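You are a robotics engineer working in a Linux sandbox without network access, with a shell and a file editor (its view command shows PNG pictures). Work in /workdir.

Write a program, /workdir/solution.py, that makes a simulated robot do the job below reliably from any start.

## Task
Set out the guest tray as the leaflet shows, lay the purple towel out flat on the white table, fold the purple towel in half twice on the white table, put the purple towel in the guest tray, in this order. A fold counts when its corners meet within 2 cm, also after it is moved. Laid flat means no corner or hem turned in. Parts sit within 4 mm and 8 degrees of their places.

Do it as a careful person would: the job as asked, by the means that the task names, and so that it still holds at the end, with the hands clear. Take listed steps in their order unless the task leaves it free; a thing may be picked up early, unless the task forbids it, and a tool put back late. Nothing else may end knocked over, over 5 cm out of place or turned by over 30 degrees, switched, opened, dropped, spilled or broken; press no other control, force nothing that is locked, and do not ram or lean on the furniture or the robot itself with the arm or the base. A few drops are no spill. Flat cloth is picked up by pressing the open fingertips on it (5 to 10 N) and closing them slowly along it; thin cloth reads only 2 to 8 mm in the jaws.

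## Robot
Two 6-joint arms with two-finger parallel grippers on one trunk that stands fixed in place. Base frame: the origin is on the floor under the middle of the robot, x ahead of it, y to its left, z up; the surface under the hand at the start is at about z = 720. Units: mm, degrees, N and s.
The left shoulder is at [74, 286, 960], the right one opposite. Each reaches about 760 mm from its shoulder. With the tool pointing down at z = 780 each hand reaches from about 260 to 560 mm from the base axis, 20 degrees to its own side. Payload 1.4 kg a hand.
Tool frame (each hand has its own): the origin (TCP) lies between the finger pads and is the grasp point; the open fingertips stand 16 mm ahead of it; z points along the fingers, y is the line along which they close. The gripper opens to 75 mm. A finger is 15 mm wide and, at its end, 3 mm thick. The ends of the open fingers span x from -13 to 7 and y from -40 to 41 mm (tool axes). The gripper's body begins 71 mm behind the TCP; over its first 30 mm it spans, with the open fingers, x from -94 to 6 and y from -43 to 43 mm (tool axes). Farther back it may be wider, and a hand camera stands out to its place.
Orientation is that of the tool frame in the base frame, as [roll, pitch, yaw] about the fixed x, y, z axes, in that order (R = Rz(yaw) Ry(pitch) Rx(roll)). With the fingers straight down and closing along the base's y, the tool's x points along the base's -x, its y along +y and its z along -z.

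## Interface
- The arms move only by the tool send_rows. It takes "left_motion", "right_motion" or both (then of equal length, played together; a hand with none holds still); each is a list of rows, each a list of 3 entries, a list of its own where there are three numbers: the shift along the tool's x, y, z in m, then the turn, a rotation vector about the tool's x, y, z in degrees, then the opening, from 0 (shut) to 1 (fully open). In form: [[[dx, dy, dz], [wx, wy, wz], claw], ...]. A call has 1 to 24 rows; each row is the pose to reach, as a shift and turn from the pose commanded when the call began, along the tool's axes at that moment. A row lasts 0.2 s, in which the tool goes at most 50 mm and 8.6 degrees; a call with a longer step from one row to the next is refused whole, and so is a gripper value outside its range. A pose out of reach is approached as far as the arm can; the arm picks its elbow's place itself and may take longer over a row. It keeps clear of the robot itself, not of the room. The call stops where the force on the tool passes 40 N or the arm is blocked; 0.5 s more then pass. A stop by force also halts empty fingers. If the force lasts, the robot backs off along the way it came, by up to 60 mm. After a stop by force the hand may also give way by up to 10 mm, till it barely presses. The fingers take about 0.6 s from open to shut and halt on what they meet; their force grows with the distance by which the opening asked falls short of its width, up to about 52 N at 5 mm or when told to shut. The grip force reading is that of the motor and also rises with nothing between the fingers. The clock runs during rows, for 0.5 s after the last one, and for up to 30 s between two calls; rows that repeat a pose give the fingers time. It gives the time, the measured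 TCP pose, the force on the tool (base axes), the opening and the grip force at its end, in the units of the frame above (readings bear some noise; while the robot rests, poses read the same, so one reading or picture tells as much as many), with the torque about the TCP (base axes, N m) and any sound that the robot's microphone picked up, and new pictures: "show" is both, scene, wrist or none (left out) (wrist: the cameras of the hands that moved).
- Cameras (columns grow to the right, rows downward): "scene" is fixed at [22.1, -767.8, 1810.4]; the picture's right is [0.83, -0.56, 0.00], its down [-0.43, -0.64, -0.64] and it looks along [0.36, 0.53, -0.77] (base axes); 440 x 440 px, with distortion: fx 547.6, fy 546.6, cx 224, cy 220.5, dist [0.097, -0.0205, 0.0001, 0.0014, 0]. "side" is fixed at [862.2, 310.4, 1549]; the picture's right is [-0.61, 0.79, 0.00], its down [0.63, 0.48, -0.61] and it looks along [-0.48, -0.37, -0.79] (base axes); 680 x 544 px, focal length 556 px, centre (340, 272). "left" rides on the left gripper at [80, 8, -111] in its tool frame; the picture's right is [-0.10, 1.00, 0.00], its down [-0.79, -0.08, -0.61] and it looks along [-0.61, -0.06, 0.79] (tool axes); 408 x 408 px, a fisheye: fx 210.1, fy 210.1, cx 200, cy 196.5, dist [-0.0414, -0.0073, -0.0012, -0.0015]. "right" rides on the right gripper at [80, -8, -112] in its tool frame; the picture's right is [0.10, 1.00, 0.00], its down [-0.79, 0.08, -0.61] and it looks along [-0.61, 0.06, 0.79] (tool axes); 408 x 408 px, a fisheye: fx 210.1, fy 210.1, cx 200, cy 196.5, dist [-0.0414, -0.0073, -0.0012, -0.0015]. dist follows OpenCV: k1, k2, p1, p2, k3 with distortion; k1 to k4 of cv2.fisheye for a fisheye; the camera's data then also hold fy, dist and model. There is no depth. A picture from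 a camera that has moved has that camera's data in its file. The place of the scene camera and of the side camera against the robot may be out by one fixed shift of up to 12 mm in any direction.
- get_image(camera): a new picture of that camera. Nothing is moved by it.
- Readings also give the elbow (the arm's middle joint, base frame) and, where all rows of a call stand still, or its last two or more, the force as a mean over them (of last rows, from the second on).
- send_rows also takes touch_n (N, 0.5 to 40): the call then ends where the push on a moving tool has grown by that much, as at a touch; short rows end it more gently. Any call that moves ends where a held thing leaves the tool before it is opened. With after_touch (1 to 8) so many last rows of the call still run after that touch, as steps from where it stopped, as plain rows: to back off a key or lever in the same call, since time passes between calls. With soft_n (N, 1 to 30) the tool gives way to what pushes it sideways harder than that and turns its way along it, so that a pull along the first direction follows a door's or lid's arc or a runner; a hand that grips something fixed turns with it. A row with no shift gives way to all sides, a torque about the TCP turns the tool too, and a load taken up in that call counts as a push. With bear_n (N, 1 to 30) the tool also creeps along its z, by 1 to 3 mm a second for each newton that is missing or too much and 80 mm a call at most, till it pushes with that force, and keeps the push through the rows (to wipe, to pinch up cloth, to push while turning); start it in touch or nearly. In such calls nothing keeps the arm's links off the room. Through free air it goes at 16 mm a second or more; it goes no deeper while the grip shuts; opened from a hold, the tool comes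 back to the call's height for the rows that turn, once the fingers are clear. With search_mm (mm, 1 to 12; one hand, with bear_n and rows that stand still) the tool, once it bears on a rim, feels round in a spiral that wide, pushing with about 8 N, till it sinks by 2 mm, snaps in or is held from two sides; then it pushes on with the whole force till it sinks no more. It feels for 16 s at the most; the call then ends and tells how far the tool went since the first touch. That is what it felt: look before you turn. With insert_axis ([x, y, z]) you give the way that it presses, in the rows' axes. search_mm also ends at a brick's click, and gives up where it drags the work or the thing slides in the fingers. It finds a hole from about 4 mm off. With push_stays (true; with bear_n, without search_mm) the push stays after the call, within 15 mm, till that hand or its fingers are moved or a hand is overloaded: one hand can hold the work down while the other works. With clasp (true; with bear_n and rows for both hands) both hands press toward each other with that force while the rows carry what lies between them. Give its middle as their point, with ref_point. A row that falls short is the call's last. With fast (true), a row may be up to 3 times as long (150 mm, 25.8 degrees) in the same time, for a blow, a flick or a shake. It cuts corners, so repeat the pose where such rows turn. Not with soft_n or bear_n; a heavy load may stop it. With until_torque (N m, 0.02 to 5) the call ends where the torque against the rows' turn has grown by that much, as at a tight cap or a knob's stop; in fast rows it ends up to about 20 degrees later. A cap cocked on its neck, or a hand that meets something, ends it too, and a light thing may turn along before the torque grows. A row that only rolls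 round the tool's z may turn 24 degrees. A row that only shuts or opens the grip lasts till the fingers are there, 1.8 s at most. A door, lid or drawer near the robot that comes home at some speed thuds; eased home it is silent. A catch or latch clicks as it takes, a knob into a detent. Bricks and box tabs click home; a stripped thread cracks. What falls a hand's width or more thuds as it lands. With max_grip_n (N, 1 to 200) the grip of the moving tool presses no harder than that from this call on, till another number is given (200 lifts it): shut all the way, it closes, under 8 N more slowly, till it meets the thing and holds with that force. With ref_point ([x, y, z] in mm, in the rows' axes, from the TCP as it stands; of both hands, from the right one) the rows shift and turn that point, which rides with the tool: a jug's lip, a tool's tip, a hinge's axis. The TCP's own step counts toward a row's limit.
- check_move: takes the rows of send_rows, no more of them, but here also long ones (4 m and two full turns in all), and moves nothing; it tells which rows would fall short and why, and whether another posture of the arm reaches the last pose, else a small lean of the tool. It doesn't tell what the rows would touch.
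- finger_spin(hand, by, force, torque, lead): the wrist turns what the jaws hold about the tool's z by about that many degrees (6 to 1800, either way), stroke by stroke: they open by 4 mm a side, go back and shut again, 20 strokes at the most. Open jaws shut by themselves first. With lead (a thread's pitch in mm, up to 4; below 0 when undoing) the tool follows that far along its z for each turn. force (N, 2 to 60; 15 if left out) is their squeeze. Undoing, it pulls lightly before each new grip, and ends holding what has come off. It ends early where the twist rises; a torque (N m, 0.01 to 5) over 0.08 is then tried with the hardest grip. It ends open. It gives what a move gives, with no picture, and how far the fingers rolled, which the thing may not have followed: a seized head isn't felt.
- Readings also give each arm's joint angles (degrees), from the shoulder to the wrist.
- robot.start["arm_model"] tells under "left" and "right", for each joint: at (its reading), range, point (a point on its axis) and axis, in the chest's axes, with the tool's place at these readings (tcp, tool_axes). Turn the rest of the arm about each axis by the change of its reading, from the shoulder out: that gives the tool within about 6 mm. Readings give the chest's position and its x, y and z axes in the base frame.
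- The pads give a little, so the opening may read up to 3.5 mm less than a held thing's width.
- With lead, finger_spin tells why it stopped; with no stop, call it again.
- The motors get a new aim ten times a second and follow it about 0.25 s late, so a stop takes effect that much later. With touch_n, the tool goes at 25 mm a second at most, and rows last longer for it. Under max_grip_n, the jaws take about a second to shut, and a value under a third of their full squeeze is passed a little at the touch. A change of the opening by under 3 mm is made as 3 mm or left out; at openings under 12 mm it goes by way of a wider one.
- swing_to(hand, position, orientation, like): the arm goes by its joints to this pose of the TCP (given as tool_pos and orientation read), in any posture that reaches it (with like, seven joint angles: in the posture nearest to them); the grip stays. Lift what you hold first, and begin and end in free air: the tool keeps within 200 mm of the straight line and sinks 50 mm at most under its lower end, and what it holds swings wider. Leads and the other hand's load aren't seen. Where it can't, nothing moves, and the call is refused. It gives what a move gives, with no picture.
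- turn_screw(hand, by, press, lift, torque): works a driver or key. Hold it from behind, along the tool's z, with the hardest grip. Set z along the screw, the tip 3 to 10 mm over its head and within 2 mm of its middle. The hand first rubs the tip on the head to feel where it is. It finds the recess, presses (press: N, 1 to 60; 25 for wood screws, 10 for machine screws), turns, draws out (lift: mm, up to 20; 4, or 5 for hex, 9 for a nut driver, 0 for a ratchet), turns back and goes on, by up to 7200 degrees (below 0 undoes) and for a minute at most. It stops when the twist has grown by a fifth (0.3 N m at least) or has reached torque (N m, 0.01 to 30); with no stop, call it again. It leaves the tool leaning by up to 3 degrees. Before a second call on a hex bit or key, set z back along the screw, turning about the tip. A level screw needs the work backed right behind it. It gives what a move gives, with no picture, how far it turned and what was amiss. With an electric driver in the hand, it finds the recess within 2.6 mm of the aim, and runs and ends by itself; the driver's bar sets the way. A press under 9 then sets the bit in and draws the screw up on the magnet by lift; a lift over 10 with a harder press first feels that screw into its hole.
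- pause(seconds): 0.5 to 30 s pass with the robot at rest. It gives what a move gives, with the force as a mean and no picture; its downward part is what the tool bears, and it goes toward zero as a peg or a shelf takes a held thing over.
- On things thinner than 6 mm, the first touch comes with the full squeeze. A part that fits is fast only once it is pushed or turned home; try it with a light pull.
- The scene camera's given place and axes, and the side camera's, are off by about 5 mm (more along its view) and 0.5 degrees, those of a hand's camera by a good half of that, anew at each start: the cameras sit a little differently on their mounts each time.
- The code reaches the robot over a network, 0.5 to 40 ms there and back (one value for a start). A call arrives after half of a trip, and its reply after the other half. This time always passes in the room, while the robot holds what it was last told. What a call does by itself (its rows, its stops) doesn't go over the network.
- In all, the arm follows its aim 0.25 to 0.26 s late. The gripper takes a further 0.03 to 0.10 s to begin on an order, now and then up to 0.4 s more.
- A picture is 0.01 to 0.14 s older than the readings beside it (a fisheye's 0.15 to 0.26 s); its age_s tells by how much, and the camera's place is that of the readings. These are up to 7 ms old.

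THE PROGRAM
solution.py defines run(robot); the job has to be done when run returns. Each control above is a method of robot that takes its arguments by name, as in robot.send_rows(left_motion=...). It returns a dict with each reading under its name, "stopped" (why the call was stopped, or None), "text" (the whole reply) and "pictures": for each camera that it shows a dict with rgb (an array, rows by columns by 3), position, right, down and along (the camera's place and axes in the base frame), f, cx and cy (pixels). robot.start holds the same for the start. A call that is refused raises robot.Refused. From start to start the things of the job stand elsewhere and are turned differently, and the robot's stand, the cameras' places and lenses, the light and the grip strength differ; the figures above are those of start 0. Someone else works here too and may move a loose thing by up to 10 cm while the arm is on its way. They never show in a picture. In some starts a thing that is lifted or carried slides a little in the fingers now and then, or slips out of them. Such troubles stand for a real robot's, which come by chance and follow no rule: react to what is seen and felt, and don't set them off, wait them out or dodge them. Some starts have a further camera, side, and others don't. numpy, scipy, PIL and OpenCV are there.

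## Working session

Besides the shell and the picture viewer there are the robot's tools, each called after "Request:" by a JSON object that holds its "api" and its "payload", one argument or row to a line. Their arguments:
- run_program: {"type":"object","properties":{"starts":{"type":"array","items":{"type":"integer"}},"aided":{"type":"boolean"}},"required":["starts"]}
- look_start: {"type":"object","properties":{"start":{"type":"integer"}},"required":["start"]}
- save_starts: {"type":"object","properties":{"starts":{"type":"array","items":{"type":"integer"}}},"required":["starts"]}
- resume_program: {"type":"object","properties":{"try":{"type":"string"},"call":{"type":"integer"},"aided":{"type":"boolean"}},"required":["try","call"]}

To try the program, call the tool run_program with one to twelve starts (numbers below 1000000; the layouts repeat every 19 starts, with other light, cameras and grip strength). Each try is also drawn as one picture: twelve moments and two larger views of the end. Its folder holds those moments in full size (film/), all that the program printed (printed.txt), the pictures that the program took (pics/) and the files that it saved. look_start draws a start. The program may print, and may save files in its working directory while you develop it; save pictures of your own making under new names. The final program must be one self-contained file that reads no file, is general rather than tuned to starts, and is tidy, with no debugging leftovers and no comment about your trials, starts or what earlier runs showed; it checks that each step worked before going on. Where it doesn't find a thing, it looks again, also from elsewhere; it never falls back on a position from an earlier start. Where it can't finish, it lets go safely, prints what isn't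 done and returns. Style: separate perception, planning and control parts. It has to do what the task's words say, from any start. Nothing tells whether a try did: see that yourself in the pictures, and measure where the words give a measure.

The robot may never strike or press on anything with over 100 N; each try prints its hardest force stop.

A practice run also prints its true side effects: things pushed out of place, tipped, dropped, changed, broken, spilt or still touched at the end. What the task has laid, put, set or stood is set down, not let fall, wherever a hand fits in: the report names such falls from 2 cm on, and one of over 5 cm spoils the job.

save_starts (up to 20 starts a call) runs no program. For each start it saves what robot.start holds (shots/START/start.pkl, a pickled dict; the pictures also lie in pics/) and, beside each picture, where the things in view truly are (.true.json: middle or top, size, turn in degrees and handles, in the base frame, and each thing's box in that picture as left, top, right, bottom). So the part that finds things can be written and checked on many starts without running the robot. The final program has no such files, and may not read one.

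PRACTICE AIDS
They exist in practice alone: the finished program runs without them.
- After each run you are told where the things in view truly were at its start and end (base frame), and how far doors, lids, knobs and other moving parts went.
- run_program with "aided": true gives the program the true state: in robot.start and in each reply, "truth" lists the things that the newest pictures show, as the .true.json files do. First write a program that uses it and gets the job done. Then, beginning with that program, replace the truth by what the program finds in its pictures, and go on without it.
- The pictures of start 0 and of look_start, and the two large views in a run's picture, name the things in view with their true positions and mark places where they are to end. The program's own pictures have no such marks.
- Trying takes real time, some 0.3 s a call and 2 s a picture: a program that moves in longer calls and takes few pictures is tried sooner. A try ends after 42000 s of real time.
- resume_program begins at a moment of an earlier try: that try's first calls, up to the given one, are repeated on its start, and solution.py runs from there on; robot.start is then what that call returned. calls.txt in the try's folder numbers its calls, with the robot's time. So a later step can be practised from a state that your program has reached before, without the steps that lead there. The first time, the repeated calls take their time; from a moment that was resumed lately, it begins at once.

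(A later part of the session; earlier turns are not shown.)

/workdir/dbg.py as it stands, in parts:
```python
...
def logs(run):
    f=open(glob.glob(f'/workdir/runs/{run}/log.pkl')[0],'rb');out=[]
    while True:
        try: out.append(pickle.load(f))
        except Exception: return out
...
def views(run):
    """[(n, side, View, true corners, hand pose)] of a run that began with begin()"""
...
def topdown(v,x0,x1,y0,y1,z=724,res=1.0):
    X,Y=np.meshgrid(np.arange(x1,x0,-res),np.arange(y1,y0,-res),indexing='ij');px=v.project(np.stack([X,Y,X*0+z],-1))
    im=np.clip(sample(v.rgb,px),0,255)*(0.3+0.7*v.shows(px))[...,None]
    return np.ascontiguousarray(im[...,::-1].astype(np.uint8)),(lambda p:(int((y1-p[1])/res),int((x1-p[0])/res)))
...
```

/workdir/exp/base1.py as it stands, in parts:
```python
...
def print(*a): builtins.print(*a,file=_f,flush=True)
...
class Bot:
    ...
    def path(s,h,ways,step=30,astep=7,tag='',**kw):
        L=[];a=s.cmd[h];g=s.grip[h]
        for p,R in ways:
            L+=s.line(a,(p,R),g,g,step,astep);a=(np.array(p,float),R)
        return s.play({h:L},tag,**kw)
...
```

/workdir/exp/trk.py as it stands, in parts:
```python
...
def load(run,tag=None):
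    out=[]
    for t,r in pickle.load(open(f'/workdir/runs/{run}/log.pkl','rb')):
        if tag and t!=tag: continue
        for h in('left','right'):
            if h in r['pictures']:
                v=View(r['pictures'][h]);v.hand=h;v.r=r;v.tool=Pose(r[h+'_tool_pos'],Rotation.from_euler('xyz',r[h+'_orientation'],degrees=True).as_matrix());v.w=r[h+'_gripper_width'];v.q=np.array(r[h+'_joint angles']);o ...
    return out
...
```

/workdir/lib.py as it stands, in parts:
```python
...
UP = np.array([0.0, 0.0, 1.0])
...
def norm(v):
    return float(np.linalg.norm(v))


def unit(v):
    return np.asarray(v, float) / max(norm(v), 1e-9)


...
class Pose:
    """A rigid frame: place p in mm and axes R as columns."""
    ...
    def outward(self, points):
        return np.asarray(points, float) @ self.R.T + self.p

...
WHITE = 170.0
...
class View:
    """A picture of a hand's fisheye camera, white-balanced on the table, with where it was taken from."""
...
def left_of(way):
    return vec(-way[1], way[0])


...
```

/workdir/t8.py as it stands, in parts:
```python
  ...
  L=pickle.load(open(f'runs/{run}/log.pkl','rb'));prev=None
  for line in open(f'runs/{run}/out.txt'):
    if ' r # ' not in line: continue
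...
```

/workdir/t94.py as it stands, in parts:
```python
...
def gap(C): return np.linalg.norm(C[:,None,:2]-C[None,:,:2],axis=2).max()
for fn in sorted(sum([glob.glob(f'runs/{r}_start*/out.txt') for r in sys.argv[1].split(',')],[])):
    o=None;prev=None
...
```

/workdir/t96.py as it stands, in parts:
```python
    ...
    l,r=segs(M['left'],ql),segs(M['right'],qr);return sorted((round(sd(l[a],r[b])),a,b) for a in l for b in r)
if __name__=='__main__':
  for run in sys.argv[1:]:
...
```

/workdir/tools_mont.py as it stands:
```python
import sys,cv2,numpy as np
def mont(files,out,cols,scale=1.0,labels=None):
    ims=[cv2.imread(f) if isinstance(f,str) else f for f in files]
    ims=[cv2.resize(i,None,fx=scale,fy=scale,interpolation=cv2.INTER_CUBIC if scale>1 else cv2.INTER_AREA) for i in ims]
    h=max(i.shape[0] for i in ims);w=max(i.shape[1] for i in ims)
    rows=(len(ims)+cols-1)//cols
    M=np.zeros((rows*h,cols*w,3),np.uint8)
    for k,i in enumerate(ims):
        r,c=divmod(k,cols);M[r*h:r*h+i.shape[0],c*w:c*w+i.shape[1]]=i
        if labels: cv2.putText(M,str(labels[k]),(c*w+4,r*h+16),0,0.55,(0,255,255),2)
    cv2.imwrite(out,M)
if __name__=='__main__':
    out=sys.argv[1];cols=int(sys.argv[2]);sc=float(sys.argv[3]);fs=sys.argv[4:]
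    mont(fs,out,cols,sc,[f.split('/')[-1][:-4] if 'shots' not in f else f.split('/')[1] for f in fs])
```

View /workdir/tmp/m.png

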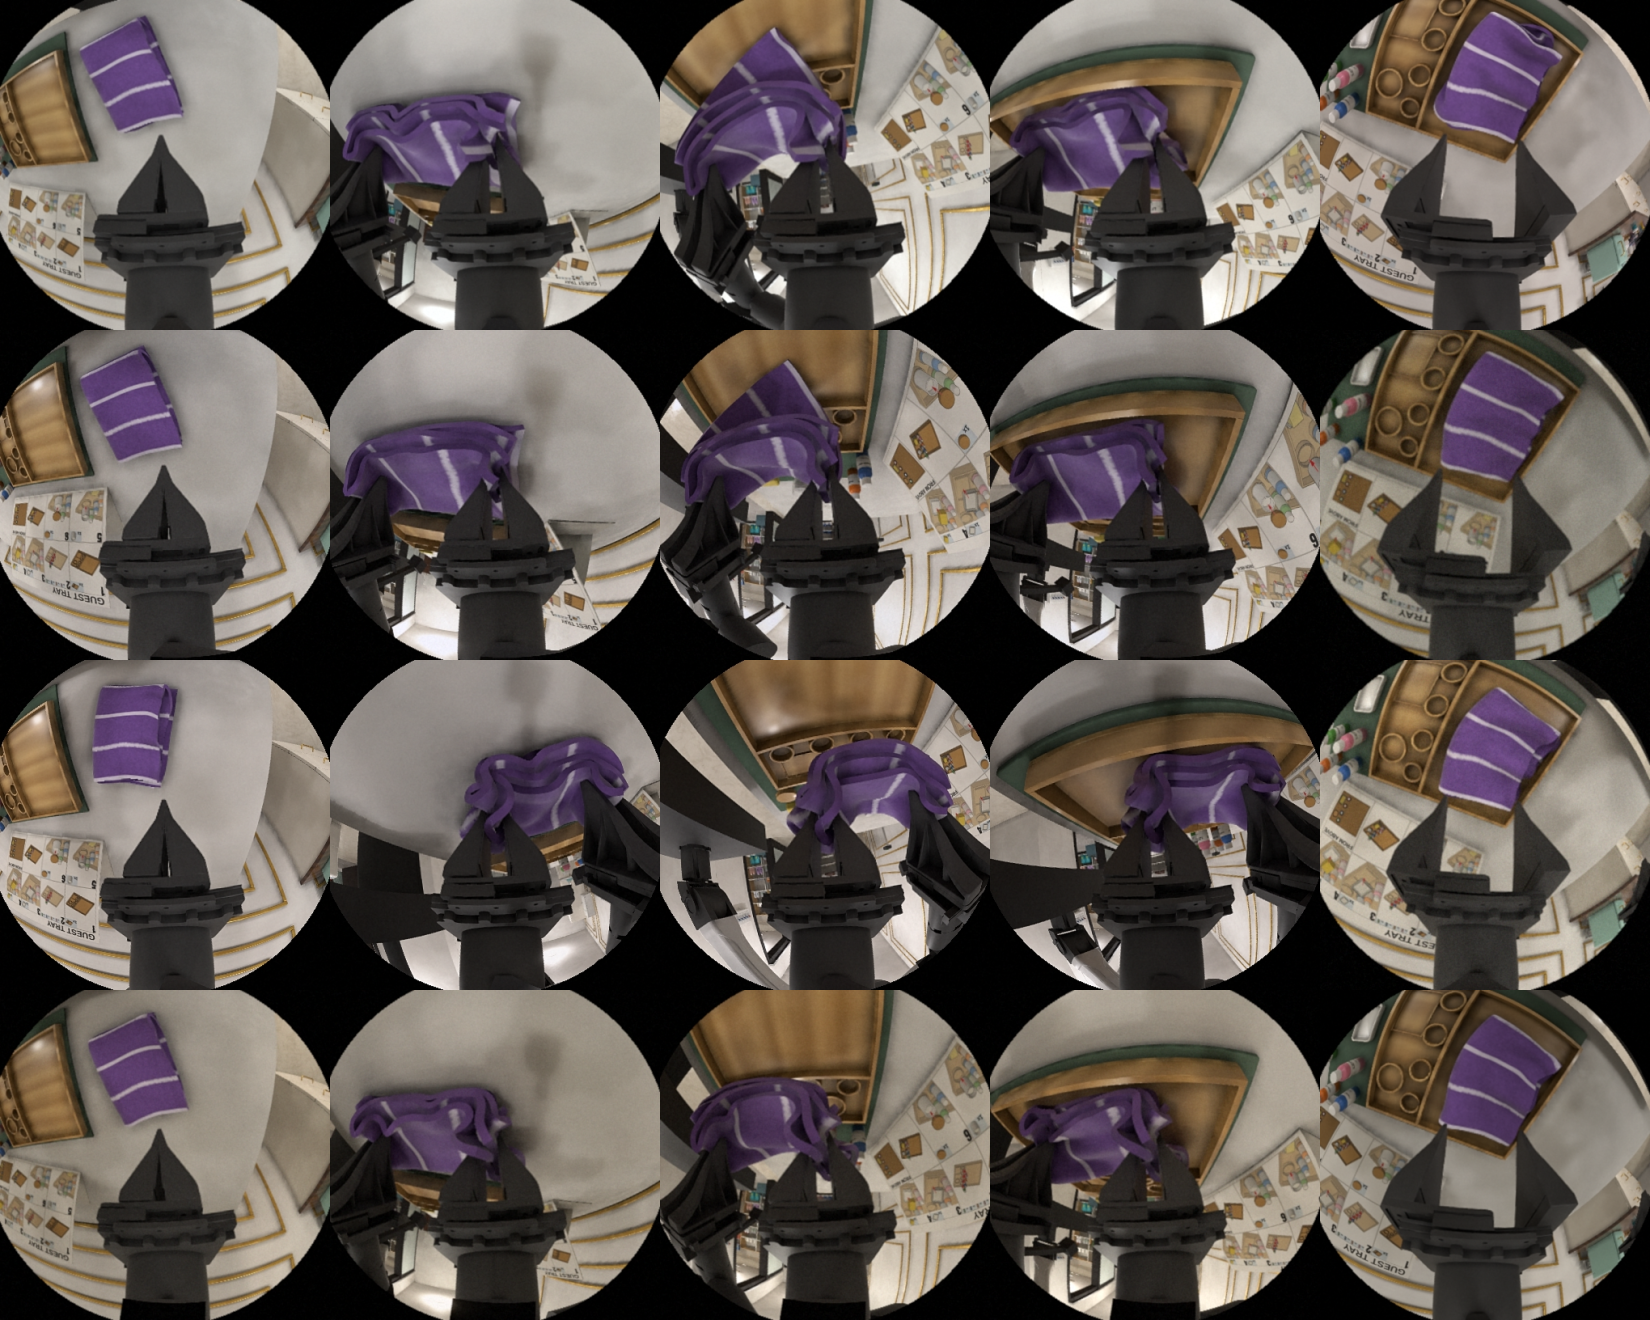

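```bash
cd /workdir; cat t45.py; python t45.py 041 FOLD2,STACKED | cut -c1-220; for s in 154 157 168; do echo == $s; sed -n '/TOWEL FLAT/,/TOWEL FOLD2/p' runs/041_start$s/out.txt | grep -v "touched\|low\|goal\|drawn" | cut -d' ' -f1,4- | cut -c1-170; done
```

```text
import sys,re,glob,numpy as np
def f(D): return str(np.round(D).astype(int).tolist()).replace(' ','').replace('],[','|').replace('[[','[').replace(']]',']')
rows=[];show=sys.argv[2].split(',') if len(sys.argv)>2 else ['FOLD2','AGAIN','END']
for fn in glob.glob(f'runs/{sys.argv[1]}_start*/out.txt'):
    o=[];M=False;W=[]
    for l in open(fn):
        if l.startswith('variant'): o+=[l[8:].split('yb')[0].replace(' ',''),fn.split('start')[1][:-8].rjust(2)];M=l.startswith('variant (1,')
        if 'CRASH' in l: o.append(l[-70:].strip())
        if ' pinched ' in l: W.append('/'.join(re.findall(r'\] (\S+) \|',l)))
        m=re.search(r'TOWEL (\w+) (\[\[.*?\]\])',l)
        if not m: continue
        C=np.array(eval(m[2]),float);top=re.search(r'top (\d+)',l)[1]
        if m[1]=='FOLD1':
            v=(C[1]-C[0])[:2];v/=np.linalg.norm(v);A=np.array([[v[1],-v[0],0],[v[0],v[1],0],[0,0,1]]).T
            o.append('w'+','.join(W)+' 1:'+f(np.array([C[2]-C[1],C[3]-C[0]])@A));W=[]
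        elif m[1] in show:
            order=[0,3,2,1] if M else [1,2,3,0];D=C[order]-C[order[0]]
            D=np.c_[-D[:,0],-D[:,1],D[:,2]] if m[1]=='END' else np.c_[D[:,1]*(1 if M else -1),D[:,0],D[:,2]]
            H=np.linalg.norm(D[:,None,:2]-D[None,:,:2],axis=2)
            o.append(('w'+','.join(W)+' ')*bool(W)+m[1][0]+f(D[1:])+f'={H.max():.0f}');W=[]
    rows.append(' '.join(o))
print('(u hemward, v outward, z) bottom to top');print(*sorted(rows),sep='\n')
(u hemward, v outward, z) bottom to top
(-1,0) 152 w7.4/7.8 1:[2,-1,11|3,25,12] w8.6/5.3 F[1,1,6|2,4,12|1,-2,24]=6 S[-2,-1,6|-5,-2,12|-1,1,27]=5
(-1,0) 153 w8.1/2.9 1:[-2,3,6|-2,21,12] w8.7/7.2 F[-3,7,4|6,6,11|11,3,23]=15 S[-4,-6,4|-5,1,12|-3,8,21]=14
(-1,0) 154 w4.0/6.0 1:[-1,-2,11|-1,37,13] w6.0/6.2,1.6,6.4 F[-4,8,7|-12,4,29|-21,1,34]=21 S[-10,-2,8|-13,-7,12|-8,-16,20]=18
(-1,0) 155 w6.4/4.1 1:[0,-1,12|-1,28,12] w7.5/4.3,7.8 F[1,2,6|-4,-7,12|-5,-3,25]=10 S[-2,1,6|3,-7,12|-1,-7,24]=9
(-1,0) 156 w6.0/3.1 1:[0,-2,6|-2,25,13] w8.1/9.1 F[-1,0,6|0,-6,12|0,0,23]=6 S[-2,-2,6|1,-4,11|-5,-3,22]=6
(-1,0) 157 w4.1/3.1 1:[-3,4,5|5,30,12] w3.1/9.9,4.8,5.4 F[-6,13,5|-20,4,12|-28,10,27]=30 S[-15,-3,5|-9,-19,12|-13,-24,26]=27
(-1,0) 159 w8.6/2.9 1:[-4,4,5|1,23,10] w9.0/8.8 F[-4,5,4|-2,5,14|-2,6,22]=6 S[-5,-6,5|-5,-5,14|-8,-5,23]=9
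(-1,0) 161 w3.9/3.1 1:[2,1,5|1,26,8] w9.0/4.8,7.3 F[1,6,5|-1,8,13|-4,7,23]=8 S[-6,-2,5|-9,-5,13|-8,-6,22]=10
(-1,0) 162 w4.3/3.5 1:[2,0,5|-1,28,10] w6.2/8.0 F[1,3,6|0,-12,11|-2,-3,27]=15 S[-7,0,5|9,-4,11|0,-2,29]=16
(-1,0) 167 w8.7/2.8 1:[0,-7,6|2,34,13] w7.4/8.4 F[-2,0,5|-1,9,9|-5,11,16]=12 S[0,-2,5|-9,0,10|-10,-3,16]=10
(-1,0) 168 w7.2/6.0 1:[2,1,5|2,27,11] w6.2/7.2 F[0,4,5|-18,8,12|-20,2,27]=20 S[-6,-4,5|-5,-22,11|1,-20,27]=23
(-1,0) 169 w4.0/7.6 1:[0,-10,6|-3,27,14] w6.4/7.2 F[0,-5,6|-6,-13,11|-7,-10,27]=14 S[4,-2,6|11,-8,12|10,-8,25]=14
== 154
#54 TOWEL FLAT [[656, 44, 727], [653, 312, 723], [238, 314, 725], [244, 36, 723]] sides [268 415 278 412] top 727.0 open 1.0
#58 corner [251,40] [248,42] TRUE [[656,44,727],[653,312,723],[238,314,725],[244,36,723]] 1.0
#59 corner [244,317] [240,315] TRUE [[656,44,727],[653,312,723],[238,314,725],[244,36,723]] 1.0
#62 pressed [253,70,724] [-1,0,10] | [244,295,722] [-2,2,10] |
#62 touch right 724.4 [-1,0,10]
#62 touch left 722.5 [-2,2,10]
#63 pinched [264,70,722] [-3,-2,10] 4.0 | [258,294,721] [-2,2,10] 6.0 |
#70 short right loop 7.1 stripe 3.3 tip 72 78 795 w 3.9
#70 short left loop 14.3 stripe 20.8 tip 66 10 784 w 3.7
#73 short right loop 8.2 stripe 2.6 tip 67 61 781 w 3.9
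#73 short left loop 5.4 stripe 12.0 tip 53 17 783 w 3.7
#76 short right loop 12.1 stripe 1.4 tip 43 63 742 w 3.9
#76 short left loop 1.1 stripe 9.3 tip 37 15 739 w 3.7
#81 survey [[513,52],[505,316],[298,337],[301,53]] [212,209] [284,264] TRUE [[512,48,726],[510,319,723],[509,317,734],[511,85,739]] 0.52
#81 TOWEL FOLD1 [[512, 48, 726], [510, 319, 723], [509, 317, 734], [511, 85, 739]] sides [271  11 232  39] top 766.0 open 0.52
#84 pressed [329,195,725] [-1,0,6] |
#91 survey [[406,93],[576,306],[452,451],[268,238]] [200,190] [282,272] TRUE [[403,94,726],[590,294,723],[589,293,734],[428,121,739]] 0.52
#94 pressed [467,223,723] [0,0,7] |
#101 survey [[562,62],[569,269],[288,248],[295,34]] [268,281] [215,208] TRUE [[294,35,726],[566,58,723],[565,59,734],[329,39,739]] 0.5
#101 TOWEL TURNED [[294, 35, 726], [566, 58, 723], [565, 59, 734], [329, 39, 739]] sides [272  11 236  37] top 762.0 open 0.5
#105 corner [295,34] [292,37] TRUE [[294,35,726],[566,58,723],[565,59,734],[329,39,739]] 0.5
#106 corner [289,249] [283,247] TRUE [[294,35,726],[566,58,723],[565,59,734],[329,39,739]] 0.5
#109 pressed [300,62,724] [0,-2,14] | [294,223,722] [-1,3,13] |
#110 pressed [300,62,724] [1,-2,14] | [294,223,722] [-1,4,13] |
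#111 pinched [318,68,725] [-2,-2,11] 6.0 | [312,220,722] [-2,1,9] 6.2 |
#114 spread [317,71,727] [3,1,5] |
#117 corner [292,37] [291,22] TRUE [[292,44,735],[555,53,723],[558,56,734],[319,39,733]] 0.49
#121 pressed [299,46,724] [-1,-3,12] |
#122 pressed [299,46,724] [-2,-4,13] |
#123 pinched [319,52,724] [-1,-3,12] 1.6 |
#126 spread [320,54,727] [4,1,3] |
#129 corner [291,22] [277,28] TRUE [[275,46,729],[551,51,723],[557,55,734],[319,37,733]] 0.49
#133 pressed [286,53,725] [0,-2,12] |
#134 pressed [286,53,724] [-1,-4,13] |
#135 pinched [303,57,724] [-3,-3,12] 6.4 |
#142 short right loop 6.0 stripe None tip 75 29 784 w 2.8
#142 short left loop 23.7 stripe None tip 80 26 779 w 5.8
#146 short right loop -4.2 stripe None tip 39 27 746 w 2.9
#146 short left loop -11.8 stripe None tip 37 28 746 w 5.8
#151 survey [[468,75],[488,270],[358,280],[330,76]] [137,130] [206,196] TRUE [[463,82,757],[462,61,723],[470,65,730],[466,73,752]] 0.27
#151 TOWEL FOLD2 [[463, 82, 757], [462, 61, 723], [470, 65, 730], [466, 73, 752]] sides [39 11 23 10] top 768.0 open 0.27
== 157
#43 TOWEL FLAT [[667, 18, 727], [668, 287, 723], [253, 292, 725], [256, 18, 723]] sides [269 415 274 411] top 727.0 open 1.0
#47 corner [263,21] [263,22] TRUE [[667,18,727],[668,287,723],[253,292,725],[256,18,723]] 1.0
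#48 corner [259,294] [256,293] TRUE [[667,18,727],[668,287,723],[253,292,725],[256,18,723]] 1.0
#51 pressed [267,50,724] [-1,0,9] | [258,273,720] [-2,1,12] |
#52 pressed [268,50,724] [-1,-1,10] | [259,273,720] [-2,2,15] |
#52 touch right 724.1 [-1,-1,10]
#52 touch left 719.8 [-2,2,15]
#53 pinched [280,51,722] [-2,-2,10] 4.1 | [274,272,721] [-2,2,12] 3.1 |
#60 short right loop 12.7 stripe 5.4 tip 73 72 796 w 4.1
#60 short left loop 29.1 stripe 25.9 tip 69 11 782 w 2.7
#63 short right loop 14.2 stripe 5.4 tip 64 61 782 w 4.1
#63 short left loop 10.9 stripe 17.3 tip 50 17 783 w 2.7
#66 short right loop 14.1 stripe 5.2 tip 61 60 781 w 4.1
#66 short left loop 3.5 stripe 11.0 tip 43 18 782 w 2.7
#69 short right loop 19.3 stripe 4.2 tip 41 61 741 w 4.1
#69 short left loop 0.6 stripe 8.4 tip 29 16 740 w 2.7
#74 survey [[496,32],[480,306],[289,313],[301,30]] [194,191] [283,274] TRUE [[506,30,726],[500,300,723],[497,304,728],[510,60,738]] 0.5
#74 TOWEL FOLD1 [[506, 30, 726], [500, 300, 723], [497, 304, 728], [510, 60, 738]] sides [270   7 244  32] top 755.0 open 0.5
#77 pressed [322,173,726] [0,0,6] |
#84 survey [[396,76],[583,287],[448,426],[253,232]] [211,193] [275,283] TRUE [[393,78,726],[584,274,723],[585,279,728],[418,96,738]] 0.52
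#87 pressed [468,204,723] [0,-1,8] |
#88 pressed [468,204,723] [1,0,8] |
#95 survey [[570,48],[574,240],[294,225],[293,15]] [279,280] [210,192] TRUE [[292,19,726],[565,31,723],[569,33,728],[321,15,738]] 0.52
#95 TOWEL TURNED [[292, 19, 726], [565, 31, 723], [569, 33, 728], [321, 15, 738]] sides [273   6 248  31] top 749.0 open 0.52
#99 corner [293,15] [294,3] TRUE [[292,19,726],[565,31,723],[569,33,728],[321,15,738]] 0.52
#100 corner [294,226] [286,228] TRUE [[292,19,726],[565,31,723],[569,33,728],[321,15,738]] 0.52
#103 pressed [303,27,724] [0,-1,13] | [297,204,722] [-1,3,12] |
#104 pressed [303,27,724] [0,-2,14] | [297,204,722] [0,3,12] |
#105 pinched [324,36,725] [-2,-2,11] 3.1 | [315,203,723] [-2,0,10] 9.9 |
#108 spread [319,35,726] [3,2,2] |
#111 corner [294,3] [291,13] TRUE [[289,28,728],[557,28,723],[566,33,728],[317,25,730]] 0.49
#114 pressed [301,39,724] [-1,-3,13] |
#115 pinched [323,49,726] [-1,-2,10] 4.8 |
#118 spread [310,43,725] [3,2,2] |
#121 corner [291,13] [288,8] TRUE [[286,27,731],[553,26,723],[564,32,728],[312,24,738]] 0.49
#125 pressed [295,31,724] [0,-2,13] |
#126 pinched [314,38,724] [-3,-2,13] 5.4 |
#133 short right loop 24.8 stripe None tip 76 31 784 w 5.4
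#133 short left loop 37.6 stripe None tip 78 25 780 w 9.2
#137 short right loop 24.9 stripe None tip 39 16 745 w 5.4
#137 short left loop 1.0 stripe None tip 36 26 745 w 8.2
#142 survey [[470,58],[480,240],[357,253],[338,48]] [132,123] [206,183] TRUE [[468,62,750],[458,34,723],[471,40,728],[462,54,735]] 0.27
#142 TOWEL FOLD2 [[468, 62, 750], [458, 34, 723], [471, 40, 728], [462, 54, 735]] sides [40 15 18 18] top 758.0 open 0.27
== 168
#44 TOWEL FLAT [[672, 156, 727], [663, 425, 723], [249, 416, 725], [261, 142, 723]] sides [269 414 274 411] top 727.0 open 1.0
#48 corner [268,145] [266,146] TRUE [[672,156,727],[663,425,723],[249,416,725],[261,142,723]] 1.0
#49 corner [256,418] [253,418] TRUE [[672,156,727],[663,425,723],[249,416,725],[261,142,723]] 1.0
#52 pressed [270,177,725] [0,3,10] | [259,397,722] [-2,0,12] |
#52 touch right 724.9 [0,3,10]
#52 touch left 722.1 [-2,0,12]
#53 pinched [282,175,722] [-2,-2,10] 7.2 | [274,398,721] [-2,1,13] 6.0 |
#60 short right loop 7.0 stripe 6.6 tip 71 70 793 w 3.6
#60 short left loop 33.6 stripe 29.8 tip 69 13 786 w 2.9
#63 short right loop 7.6 stripe 4.1 tip 61 67 789 w 3.6
#63 short left loop 14.0 stripe 18.1 tip 51 16 782 w 2.9
#66 short right loop 10.8 stripe 2.6 tip 60 61 784 w 3.6
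#66 short left loop 5.7 stripe 10.8 tip 43 17 783 w 2.9
#70 short right loop 15.3 stripe -1.8 tip 39 66 743 w 3.6
#70 short left loop -2.1 stripe 6.8 tip 27 30 738 w 2.9
#75 survey [[509,148],[507,417],[296,429],[302,147]] [206,211] [282,269] TRUE [[510,146,725],[507,417,723],[509,418,728],[512,173,736]] 0.52
#75 TOWEL FOLD1 [[510, 146, 725], [507, 417, 723], [509, 418, 728], [512, 173, 736]] sides [271   5 245  29] top 755.0 open 0.52
#78 pressed [328,288,725] [-1,0,7] |
#85 survey [[402,189],[582,400],[454,541],[259,347]] [213,190] [275,277] TRUE [[402,190,726],[592,387,723],[594,387,728],[421,207,736]] 0.52
#88 pressed [470,318,723] [-1,0,7] |
#95 survey [[565,156],[564,365],[287,346],[292,137]] [274,278] [209,209] TRUE [[292,135,726],[564,156,723],[566,154,728],[314,135,735]] 0.51
#95 TOWEL TURNED [[292, 135, 726], [564, 156, 723], [566, 154, 728], [314, 135, 735]] sides [272   5 252  23] top 750.0 open 0.51
#99 corner [292,137] [295,118] TRUE [[292,135,726],[564,156,723],[566,154,728],[314,135,735]] 0.51
#100 corner [287,346] [283,346] TRUE [[292,135,726],[564,156,723],[566,154,728],[314,135,735]] 0.51
#104 pressed [306,144,724] [0,-2,15] | [296,321,723] [1,0,9] |
#105 pressed [305,144,724] [0,-1,14] | [296,321,723] [-1,1,10] |
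#106 pinched [321,149,724] [-3,-2,11] 6.2 | [308,318,724] [-2,0,7] 7.2 |
#113 short right loop 11.7 stripe None tip 79 28 783 w 5.3
#113 short left loop 29.6 stripe None tip 82 26 780 w 7.0
#117 short right loop 27.6 stripe None tip 34 27 747 w 5.3
#117 short left loop -8.7 stripe None tip 35 27 747 w 7.0
#122 survey [[479,183],[486,379],[354,377],[345,167]] [135,132] [210,196] TRUE [[475,186,750],[473,166,723],[477,166,728],[481,184,735]] 0.25
#122 TOWEL FOLD2 [[475, 186, 750], [473, 166, 723], [477, 166, 728], [481, 184, 735]] sides [33  6 19 16] top 760.0 open 0.25
```

```bash
cd /workdir && cat > t98.py <<'E'
"""fold-2 R corner: survey/refined error vs truth (u = along hem normal)"""
import sys,glob,re,numpy as np
rows=[]
for run in sys.argv[1:]:
  for d in sorted(glob.glob(f'runs/{run}_start*')):
    s=open(d+'/out.txt').read()
    if 'TOWEL FOLD2' not in s: continue
    s2=s[s.index('TOWEL TURNED'):s.index('TOWEL FOLD2')+120];m=re.findall(r'#(\d+) t=\d+ w=\d+ corner (\S+) (\S+) TRUE (\S+)',s2)
    n,a,b,C=m[0];C=np.array(eval(C));a=np.array(eval(a));b=eval(b)
    F=np.array(eval(re.search(r'TOWEL FOLD2 (\[\[.*?\]\])',s2)[1]));v=(C[1]-C[0])[:2];v=v/np.linalg.norm(v);u=np.array([v[1],-v[0]])
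    g=re.findall(r'goal (\S+) (\S+) TRUE (\S+)|goal (\S+) (\S+)\n',s2);gl=[x for x in g if x[3]];G=np.array(eval([x for x in g if x[0]][1][2]));ge=eval(gl[1][4])
    rows.append((d[5:].replace('_start',' '),n,'survey %+3d %+3d'%((a-C[0,:2])@u,(a-C[0,:2])@v),'refined '+('%+3d %+3d'%((b-C[0,:2])@u,(b-C[0,:2])@v) if b else 'None   '),'c3 %+3d'%((C[3]-C[0])[:2]@u),'goal '+('%+3d %+3d'%((ge-G[1,:2])@u,(ge-G[1,:2])@v) if ge else 'None   '),'F c0-c1 u %+3d v %+3d c3-c2 u %+3d v %+3d'%((F[0]-F[1])[:2]@u,(F[0]-F[1])[:2]@v,(F[3]-F[2])[:2]@u,(F[3]-F[2])[:2]@v),'n',len(m)-1,re.search(r'pinched \S+ \S+ (\S+) \| \S+ \S+ (\S+)',s2).groups()))
for r in rows: print(*r)
E
python t98.py 039 040 041
```

```text
039 114 85 survey -12  +0 refined  -4  +2 c3  +0 goal  +0  +0 F c0-c1 u  +2 v  -3 c3-c2 u  -1 v  -7 n 1 ('8.1', '6.7')
039 116 107 survey  -2  +0 refined  -1  +1 c3  -3 goal  -9 +13 F c0-c1 u  -6 v +13 c3-c2 u  -3 v  +3 n 1 ('6.0', '6.8')
039 117 103 survey  +0  +1 refined  -4  +0 c3  +0 goal  -5  +5 F c0-c1 u  -1 v  +6 c3-c2 u  +2 v  -9 n 1 ('8.1', '5.6')
039 118 94 survey  +0  +0 refined  -4  +0 c3  +0 goal  -2  +8 F c0-c1 u  -1 v  +6 c3-c2 u  +1 v  +0 n 1 ('7.8', '8.4')
039 119 95 survey  +2  +1 refined None    c3  +0 goal +14  -7 F c0-c1 u  +0 v  -5 c3-c2 u  +0 v  -8 n 2 ('7.8', '10.3')
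039 120 94 survey  +0  +0 refined -11  -2 c3  +0 goal  -3  +6 F c0-c1 u  +0 v  +5 c3-c2 u  +5 v  +0 n 2 ('6.2', '4.4')
039 121 114 survey  -5  +0 refined  -9  -1 c3  +0 goal  -1  +7 F c0-c1 u  +7 v  +0 c3-c2 u  +4 v  +0 n 1 ('6.5', '10.2')
039 122 95 survey  -6  +0 refined  -4  +0 c3  -3 goal  +0  +8 F c0-c1 u  +2 v  -5 c3-c2 u  -2 v  +3 n 1 ('6.1', '8.0')
039 123 92 survey -12  +1 refined  +0  +2 c3  +8 goal  -9  +9 F c0-c1 u  -6 v  +9 c3-c2 u  +0 v  +6 n 2 ('7.6', '6.9')
039 124 95 survey  +0  +1 refined  +2  -1 c3  -2 goal  +6  +4 F c0-c1 u  +2 v  +0 c3-c2 u  +7 v -14 n 1 ('8.8', '6.5')
039 127 94 survey  -2  +0 refined  +1  -1 c3  -1 goal  -4 +11 F c0-c1 u  -8 v  +9 c3-c2 u  -5 v  +3 n 1 ('7.5', '6.5')
039 130 95 survey  -9  -2 refined  -7  -2 c3  -5 goal  -1  +8 F c0-c1 u  +0 v  +1 c3-c2 u  -3 v +17 n 1 ('6.8', '6.8')
040 133 84 survey  -3  +0 refined  -3  +0 c3  +0 goal  -5  +7 F c0-c1 u  -7 v  +3 c3-c2 u  +2 v  +3 n 1 ('6.0', '6.2')
040 135 93 survey  -8  -2 refined  -3  -1 c3  -6 goal  -3  +4 F c0-c1 u  -2 v  -1 c3-c2 u  -1 v +12 n 1 ('8.1', '7.4')
040 136 103 survey  +0  +1 refined  -1  +0 c3  -2 goal  -4  +5 F c0-c1 u  -4 v  +1 c3-c2 u  +1 v -10 n 1 ('6.2', '7.0')
040 137 92 survey  -3  +0 refined  +0  +1 c3  -3 goal +21  +3 F c0-c1 u  +7 v  +3 c3-c2 u  +2 v  +6 n 2 ('8.9', '6.3')
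040 138 96 survey  +0  +1 refined  +1  +0 c3  +1 goal  -9  +8 F c0-c1 u  -8 v  -3 c3-c2 u  -4 v  -9 n 1 ('6.7', '8.9')
040 139 94 survey  +0  +2 refined  -1  +0 c3  -2 goal  -9 +12 F c0-c1 u  -7 v  +6 c3-c2 u  -2 v  +1 n 1 ('6.1', '8.0')
040 140 96 survey  -3  +0 refined  +1  +0 c3  -2 goal  -4  +8 F c0-c1 u  -6 v +10 c3-c2 u  -4 v  +3 n 1 ('6.1', '7.8')
040 141 97 survey  -1  +1 refined  +1  +1 c3  -1 goal  +0  +9 F c0-c1 u  -1 v  +7 c3-c2 u  -2 v  +0 n 1 ('7.2', '6.5')
040 142 95 survey -11  +3 refined  +0  +0 c3 +10 goal  -7  +8 F c0-c1 u -13 v +16 c3-c2 u  +0 v  +1 n 2 ('8.2', '4.8')
040 146 94 survey  -2  +0 refined  +0  +0 c3  -1 goal  +1  +5 F c0-c1 u  +6 v  -1 c3-c2 u  +4 v  +2 n 1 ('6.1', '8.5')
040 149 97 survey  +0  +1 refined  -1  +2 c3  +1 goal  -4 +13 F c0-c1 u  -4 v  +5 c3-c2 u  +0 v  +2 n 1 ('7.4', '7.1')
041 152 88 survey  +1  +0 refined  -4  +0 c3  +3 goal  -2  +3 F c0-c1 u  +0 v  -2 c3-c2 u  +1 v  +2 n 1 ('8.6', '5.3')
041 153 100 survey  -1  +2 refined  -5  -2 c3  -2 goal None    F c0-c1 u +11 v  +1 c3-c2 u  +8 v  -2 n 1 ('8.7', '7.2')
041 154 105 survey  +1  +0 refined  -2  -1 c3  -1 goal  -8  +7 F c0-c1 u -20 v  +2 c3-c2 u  -8 v  -3 n 3 ('6.0', '6.2')
041 155 106 survey  +0  +2 refined  -2  -1 c3  +0 goal  -5  +3 F c0-c1 u  -5 v  -2 c3-c2 u  -5 v  -8 n 2 ('7.5', '4.3')
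041 156 98 survey  +1  +1 refined  -5  -2 c3  -1 goal  -3  -1 F c0-c1 u  +0 v  +0 c3-c2 u  +0 v  -6 n 1 ('8.1', '9.1')
041 157 99 survey  +4  +0 refined +16  +1 c3  +5 goal  -9 +15 F c0-c1 u -27 v +11 c3-c2 u -14 v  -8 n 3 ('3.1', '9.9')
041 159 99 survey  +0  +1 refined  -7  -1 c3  +0 goal  -5  +9 F c0-c1 u  -1 v  +6 c3-c2 u  +1 v  +0 n 1 ('9.0', '8.8')
041 161 99 survey  -5  +0 refined -11  -1 c3  +0 goal  -4  +7 F c0-c1 u  -3 v  +7 c3-c2 u  -1 v  +2 n 2 ('9.0', '4.8')
041 162 95 survey  +0  +0 refined  -3  -1 c3  +0 goal  -4  +5 F c0-c1 u  -2 v  -2 c3-c2 u  -2 v -14 n 1 ('6.2', '8.0')
041 167 89 survey -12  +0 refined  +0  +0 c3  +2 goal  -9  +3 F c0-c1 u  -4 v +11 c3-c2 u  +1 v  +8 n 1 ('7.4', '8.4')
041 168 99 survey  -1  +0 refined +17  +1 c3  +1 goal  -2  +6 F c0-c1 u -19 v  +3 c3-c2 u -17 v  +5 n 1 ('6.2', '7.2')
041 169 99 survey  -1  +2 refined  +3  +0 c3  -2 goal  -6  -2 F c0-c1 u  -8 v  -9 c3-c2 u  -6 v  -7 n 1 ('6.4', '7.2')
```

```bash
cd /workdir && cat > t99.py <<'E'
"""top-down crops of R's fold-2 corner / goal pictures"""
from dbg import *
import sys,re
def pick(run,kind):
    s=open(f'runs/{run}/out.txt').read();s2=s[s.index('TOWEL TURNED'):s.index('TOWEL FOLD2')]
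    if kind=='corner': return int(re.findall(r'#(\d+) t=\d+ w=\d+ corner',s2)[0])
    return int(re.findall(r'#(\d+) t=\d+ w=\d+ goal',s2)[int(kind[4:])])
if __name__=='__main__':
  ims=[]
  for a in sys.argv[2:]:
    run=a.replace('_','_start');n=pick(run,sys.argv[1]);V=[v for v in views(run) if v[0]==n][0];v=V[2];C=V[3];c=C[0] if sys.argv[1]=='corner' else C[1]
    im,f=topdown(v,c[0]-(30 if sys.argv[1]=='corner' else 110),c[0]+(110 if sys.argv[1]=='corner' else 30),c[1]-45,c[1]+95,726,0.5)
    for k,p in enumerate(C): cv2.circle(im,f(p),3,[(0,0,255),(0,255,0),(255,255,0),(0,255,255)][k],1)
    cv2.putText(im,a,(3,14),0,.5,(0,255,255));raw=cv2.resize(np.clip(v.rgb[...,::-1],0,255).astype(np.uint8),(280,280),interpolation=cv2.INTER_AREA)
    ims.append(np.vstack([cv2.resize(im,(280,280)),raw]))
  cv2.imwrite('tmp/m.png',np.hstack(ims))
E
python t99.py corner 041_157 041_168 041_161 039_120 041_159 041_167
```

```text
(no output)
```

View /workdir/tmp/m.png

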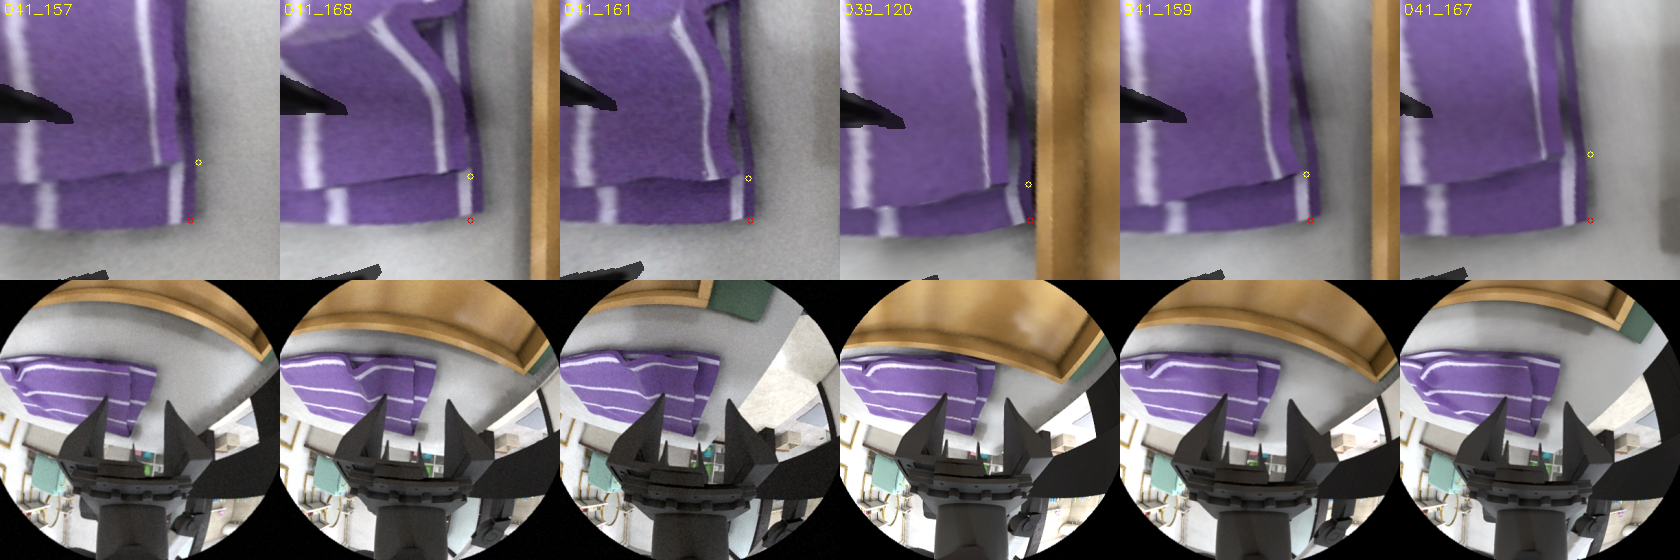

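```bash
cd /workdir && ls runs | cut -c1-3 | uniq -c | tail -12 | tr '\n' ' '; cat > t100.py <<'E'
"""dataset of fold corner/goal views -> tmp/cv.pkl"""
from dbg import *
import sys,re,os
D=pickle.load(open('tmp/cv.pkl','rb')) if os.path.exists('tmp/cv.pkl') else {}
for r in sys.argv[1:]:
  for d in sorted(glob.glob(f'runs/{r}_start*')):
    run=d[5:];s=open(d+'/out.txt').read()
    if 'TOWEL FOLD2' not in s or run in D: continue
    V={v[0]:v for v in views(run)};out=[]
    for layers,a,b in((1,'TOWEL FLAT','TOWEL FOLD1'),(2,'TOWEL TURNED','TOWEL FOLD2')):
        cnt={}
        for n,kind,guess,found in re.findall(r'#(\d+) t=\d+ w=\d+ (corner|goal) (\S+) (\S+)',s[s.index(a):s.index(b)]):
            v=V[int(n)];k=cnt[v[1],kind]=cnt.get((v[1],kind),-1)+1
            out.append(dict(layers=layers,kind=kind,k=k,side=v[1],guess=np.array(eval(guess),float),found=eval(found),view=v[2],C=v[3],hand=v[4],n=int(n)))
    for o in out: o['view'].rgb=np.clip(o['view'].rgb,0,255).astype(np.uint8);o['view'].__dict__.pop('_unknown',None)
    D[run]=out
pickle.dump(D,open('tmp/cv.pkl','wb'));print(len(D))
E
sed -n 1,110p src/c_camera.py
```

```text
     10 030      12 031      12 032      12 033      12 034      12 035      12 036       4 037       4 038      12 039      12 040      12 041 

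# =============================================================================
# Perception: pictures and edges
# =============================================================================

WHITE = 170.0


def sample(image, pixels):
    """Bilinear values of an image at an array of (column, row) pairs."""
    flat = pixels.reshape(-1, 2).astype(np.float32)
    padded = np.zeros((-(-len(flat) // 512) * 512 or 512, 2), np.float32)
    padded[:len(flat)] = flat
    values = cv2.remap(image, padded.reshape(-1, 512, 2), None, cv2.INTER_LINEAR, borderMode=cv2.BORDER_REPLICATE)
    return values.reshape((-1,) + image.shape[2:])[:len(flat)].reshape(pixels.shape[:-1] + image.shape[2:])


def camera_pose(picture):
    left, _, right = np.linalg.svd(np.array([picture["right"], picture["down"], picture["along"]], float).T)
    return Pose(picture["position"], left @ right)


class View:
    """A picture of a hand's fisheye camera, white-balanced on the table, with where it was taken from."""

    def __init__(self, picture, camera, mount, opening, whites):
        self.focal = vec(picture["f"], picture.get("fy", picture["f"]))
        self.centre = vec(picture["cx"], picture["cy"])
        self.bend = np.array(picture["dist"], float)
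        self.camera, self.mount, self.opening = camera, mount, opening
        raw = np.asarray(picture["rgb"], np.float32)
        self.hidden = self._behind_gripper(raw.shape[:2])
        self.rgb = raw * (WHITE / self._table_colour(raw, whites))
        self.grey = self.rgb.mean(axis=2)
        hsv = cv2.cvtColor(cv2.GaussianBlur(self.rgb, (0, 0), 0.8), cv2.COLOR_RGB2HSV)
        self.hue, self.saturation, self.value = cv2.split(hsv)

    @property
    def hand(self):
        return self.camera @ self.mount.inverse()

    def _distorted(self, angle):
        square = np.minimum(angle * angle, 2.0)
        return 1 + square * np.polyval(self.bend[::-1], square)

    def project(self, points, camera=None):
        local = (camera or self.camera).inward(points)
        off_axis = np.hypot(local[..., 0], local[..., 1]) + 1e-9
        angle = np.arctan2(off_axis, local[..., 2])
        return local[..., :2] * (angle * self._distorted(angle) / off_axis)[..., None] * self.focal + self.centre

    def sight(self, pixels):
        """World directions in which these pixels look."""
        flat = (np.asarray(pixels, float) - self.centre) / self.focal
        radius = np.linalg.norm(flat, axis=-1) + 1e-9
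        angle = radius
        for _ in range(8):
            angle = radius / self._distorted(angle)
        local = np.concatenate([flat * (np.sin(angle) / radius)[..., None], np.cos(angle)[..., None]], axis=-1)
        return local @ self.camera.R.T

    def on_plane(self, pixels, z):
        way = self.sight(pixels)
        return self.camera.p + way * ((z - self.camera.p[2]) / np.minimum(way[..., 2], -1e-3))[..., None]

    def shows(self, pixels):
        return sample(self.hidden, pixels) < 0.1

    def coloured(self, hue, width, saturation, value=30.0):
        near = np.abs(wrap(self.hue - hue)) < width
        return (near & (self.saturation > saturation) & (self.value > value)).astype(np.float32)

    def pale(self, value=95.0):
        return ((self.saturation < 0.2) & (self.value > value)).astype(np.float32)

    def unknown(self):
        """Pixels that show the robot itself, or nothing."""
        dark = ((self.value < 70) & (self.saturation < 0.22)).astype(np.uint8)
        return np.maximum(self.hidden, cv2.morphologyEx(dark, cv2.MORPH_OPEN, np.ones((5, 5))))

    def _behind_gripper(self, shape):
        rows, columns = np.indices(shape)
        mask = (np.hypot(columns - self.centre[0], rows - self.centre[1]) > 0.99 * self.focal[0]).astype(np.uint8)
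        mask[int(self.project(vec(5.0, 0.0, -52.0), self.mount)[1]):] = 1
        for side in (1, -1):
            inner, outer, end = finger_outline(self.opening, side, FINGER_Z)
            corners = self.project(np.vstack([end, outer, inner[::-1]]), self.mount)
            cv2.fillPoly(mask, [np.round(corners).astype(np.int32)], 1)
        return cv2.dilate(mask, np.ones((5, 5)), borderValue=1).astype(np.float32)

    def _table_colour(self, raw, whites):
        """As bright as in this picture, and of the hue that it has had in most; `whites` gathers them."""
        rows, columns = np.indices(raw.shape[:2])[:, ::4, ::4]
        colours = raw[::4, ::4]
        top, low = colours.max(axis=2), colours.min(axis=2)
        downward = self.sight(np.stack([columns, rows], axis=-1))[..., 2] < -0.5
        table = downward & (self.hidden[::4, ::4] == 0) & (top > 95) & (top - low < 0.25 * top)
        if table.sum() > 50:
            whites.append(np.median(colours[table], axis=0))
        if not whites:
            return np.full(3, WHITE, np.float32)
        return (np.median([white / white.mean() for white in whites], axis=0) * whites[-1].mean()).astype(np.float32)


class Fit:
    """Fitted parameters, their information matrix, and how many of the edge points in sight agree."""

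    def __init__(self, values, information, agreeing, in_sight):
        self.values, self.information = values, information
```

```bash
cd /workdir && free -g | head -2 && cat > t100.py <<'E'
"""dataset of fold-2 corner/goal views -> tmp/cv_RUN.pkl ; load(runs) yields dicts with .view"""
from dbg import *
import sys,re,os
def make(run):
    s=open(f'runs/{run}/out.txt').read()
    if 'TOWEL FOLD2' not in s: return
    V={v[0]:v for v in views(run)};out=[];log=logs(run);F=np.array(eval(re.search(r'TOWEL FOLD2 (\[\[.*?\]\])',s)[1]))
    for layers,a,b in((1,'TOWEL FLAT','TOWEL FOLD1'),(2,'TOWEL TURNED','TOWEL FOLD2')):
        cnt={}
        for n,kind,guess,found in re.findall(r'#(\d+) t=\d+ w=\d+ (corner|goal) (\S+) (\S+)',s[s.index(a):s.index(b)]):
            n=int(n);v=V[n];k=cnt[v[1],kind]=cnt.get((v[1],kind),-1)+1;w=v[2];pic=log[n][2]['pictures'][v[1]]
            white=(np.asarray(pic['rgb'],float).sum((0,1))/w.rgb.sum((0,1)))*WHITE
            if layers==2: out.append(dict(run=run,layers=layers,kind=kind,k=k,side=v[1],guess=np.array(eval(guess),float),found=eval(found),pic=pic,cam=(w.camera.p,w.camera.R),mount=(w.mount.p,w.mount.R),op=w.opening,white=white,C=v[3],tip=v[4].outward(UP*16),n=n,F=F))
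    pickle.dump(out,open(f'tmp/cv_{run}.pkl','wb'))
def load(runs='0*',**want):
    for f in sorted(glob.glob(f'tmp/cv_{runs}.pkl')):
        for o in pickle.load(open(f,'rb')):
            if all(o[k]==v for k,v in want.items()): o['view']=View(o['pic'],Pose(*o['cam']),Pose(*o['mount']),o['op'],[o['white']]*5);yield o
if __name__=='__main__':
  for r in sys.argv[1:]:
    for d in sorted(glob.glob(f'runs/{r}_start*')):
        if not os.path.exists(f'tmp/cv_{d[5:]}.pkl'): make(d[5:])
E
(python t100.py 041 040 039 > /tmp/a.log 2>&1 &); time python t100.py 036 035 034 033; sleep 5; cat /tmp/a.log; ls tmp/cv_* | wc -l; df -h /workdir | tail -1
```

```text
               total        used        free      shared  buff/cache   available
Mem:               3           0           3           0           0           3
82
/dev/vda        252G   14G   68G  17% /
real	3m14.490s
user	2m55.396s
sys	0m9.512s
```

```bash
cd /workdir && sleep 20; cat > t101.py <<'E'
from t100 import *
import collections
def axes(C): v=unit((C[1]-C[0])[:2]);return v,-left_of(v)
R=collections.defaultdict(list);W={}
for o in load(side='right'):
    C=o['C']
    if o['kind']=='corner' and o['k']==0: W[o['run']]=axes(C)
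    v,u=W[o['run']];c=C[0] if o['kind']=='corner' else C[1]
    if o['found'] is None: R[o['kind'],o['k']].append([np.nan]*5);continue
    e=np.array(o['found'])-c[:2];d=o['view'].camera.p-c
    R[o['kind'],o['k']].append([e@u,e@v,d[:2]@u,d[:2]@v,d[2]])
for k,r in R.items():
    r=np.array(r);print(k,len(r),'none',np.isnan(r[:,0]).sum(),'mean',np.nanmean(r,0),'sd',np.nanstd(r,0),'u',np.nanpercentile(r[:,0],[0,5,50,95,100]),'v',np.nanpercentile(r[:,1],[0,5,50,95,100]))
E
python t101.py; cat > t102.py <<'E'
from t100 import *
kind,k,side=sys.argv[1],int(sys.argv[2]),sys.argv[3];ims=[]
for o in load(sys.argv[4],kind=kind,k=k,side=side):
    C=o['C'];c=C[0] if kind=='corner' else C[1]
    if side=='left': c=o['guess']
    im,f=topdown(o['view'],c[0]-(30 if kind=='corner' else 90),c[0]+(90 if kind=='corner' else 30),c[1]-(35 if side=='right' else 85),c[1]+(85 if side=='right' else 35),724,0.5)
    for j,p in enumerate(C): cv2.circle(im,f(p),3,[(0,0,255),(0,255,0),(255,255,0),(0,255,255)][j],1)
    if o['found']: cv2.drawMarker(im,f(o['found']),(255,255,255),0,8)
    cv2.putText(im,o['run'][9:],(3,14),0,.5,(0,255,255));ims.append(cv2.resize(im,(230,230)))
ims=ims[:21];ims+=[ims[0]*0]*(-len(ims)%7);cv2.imwrite('tmp/m.png',np.vstack([np.hstack(ims[i:i+7]) for i in range(0,len(ims),7)]))
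E
python t102.py goal 1 right '04*'
```

```text
('corner', 0) 82 none 2 mean [ -1.1   0.2  98.   14.5 113.5] sd [5.8 1.4 5.6 3.2 3.5] u [-19.2 -11.   -1.    7.5  17.2] v [-3.  -2.1  0.3  2.2  3.1]
('goal', 0) 82 none 5 mean [  -9.     5.9  103.5 -182.1  186.6] sd [ 7.5  5.3 11.1  5.4  4. ] u [-19.4 -17.5 -10.6   8.7  21.4] v [-9.8 -3.7  6.8 13.3 14.6]
('goal', 1) 82 none 1 mean [ -1.7   5.2  92.1 -70.9 140.5] sd [7.2 4.9 7.3 8.4 6.8] u [-9.8 -9.3 -3.4 14.6 26. ] v [-13.8  -2.2   5.7  12.2  15.4]
('goal', 2) 82 none 7 mean [  4.7   3.  100.8 -36.1  99.4] sd [12.1  6.5  7.3  8.9 10. ] u [-15.2  -8.3   0.5  26.1  38.3] v [-13.9 -10.1   4.6  11.6  18.7]
('corner', 1) 3 none 0 mean [ 18.4  -0.6 120.4  14.2 108.9] sd [2.8 1.7 7.4 5.6 4. ] u [15.1 15.4 18.4 21.5 21.8] v [-2.9 -2.6 -0.4  1.2  1.3]
('corner', 2) 2 none 0 mean [ 18.6   0.8 126.   24.7 111. ] sd [0.5 0.3 5.5 2.6 0.9] u [18.1 18.2 18.6 19.  19.1] v [0.5 0.5 0.8 1.1 1.2]
```

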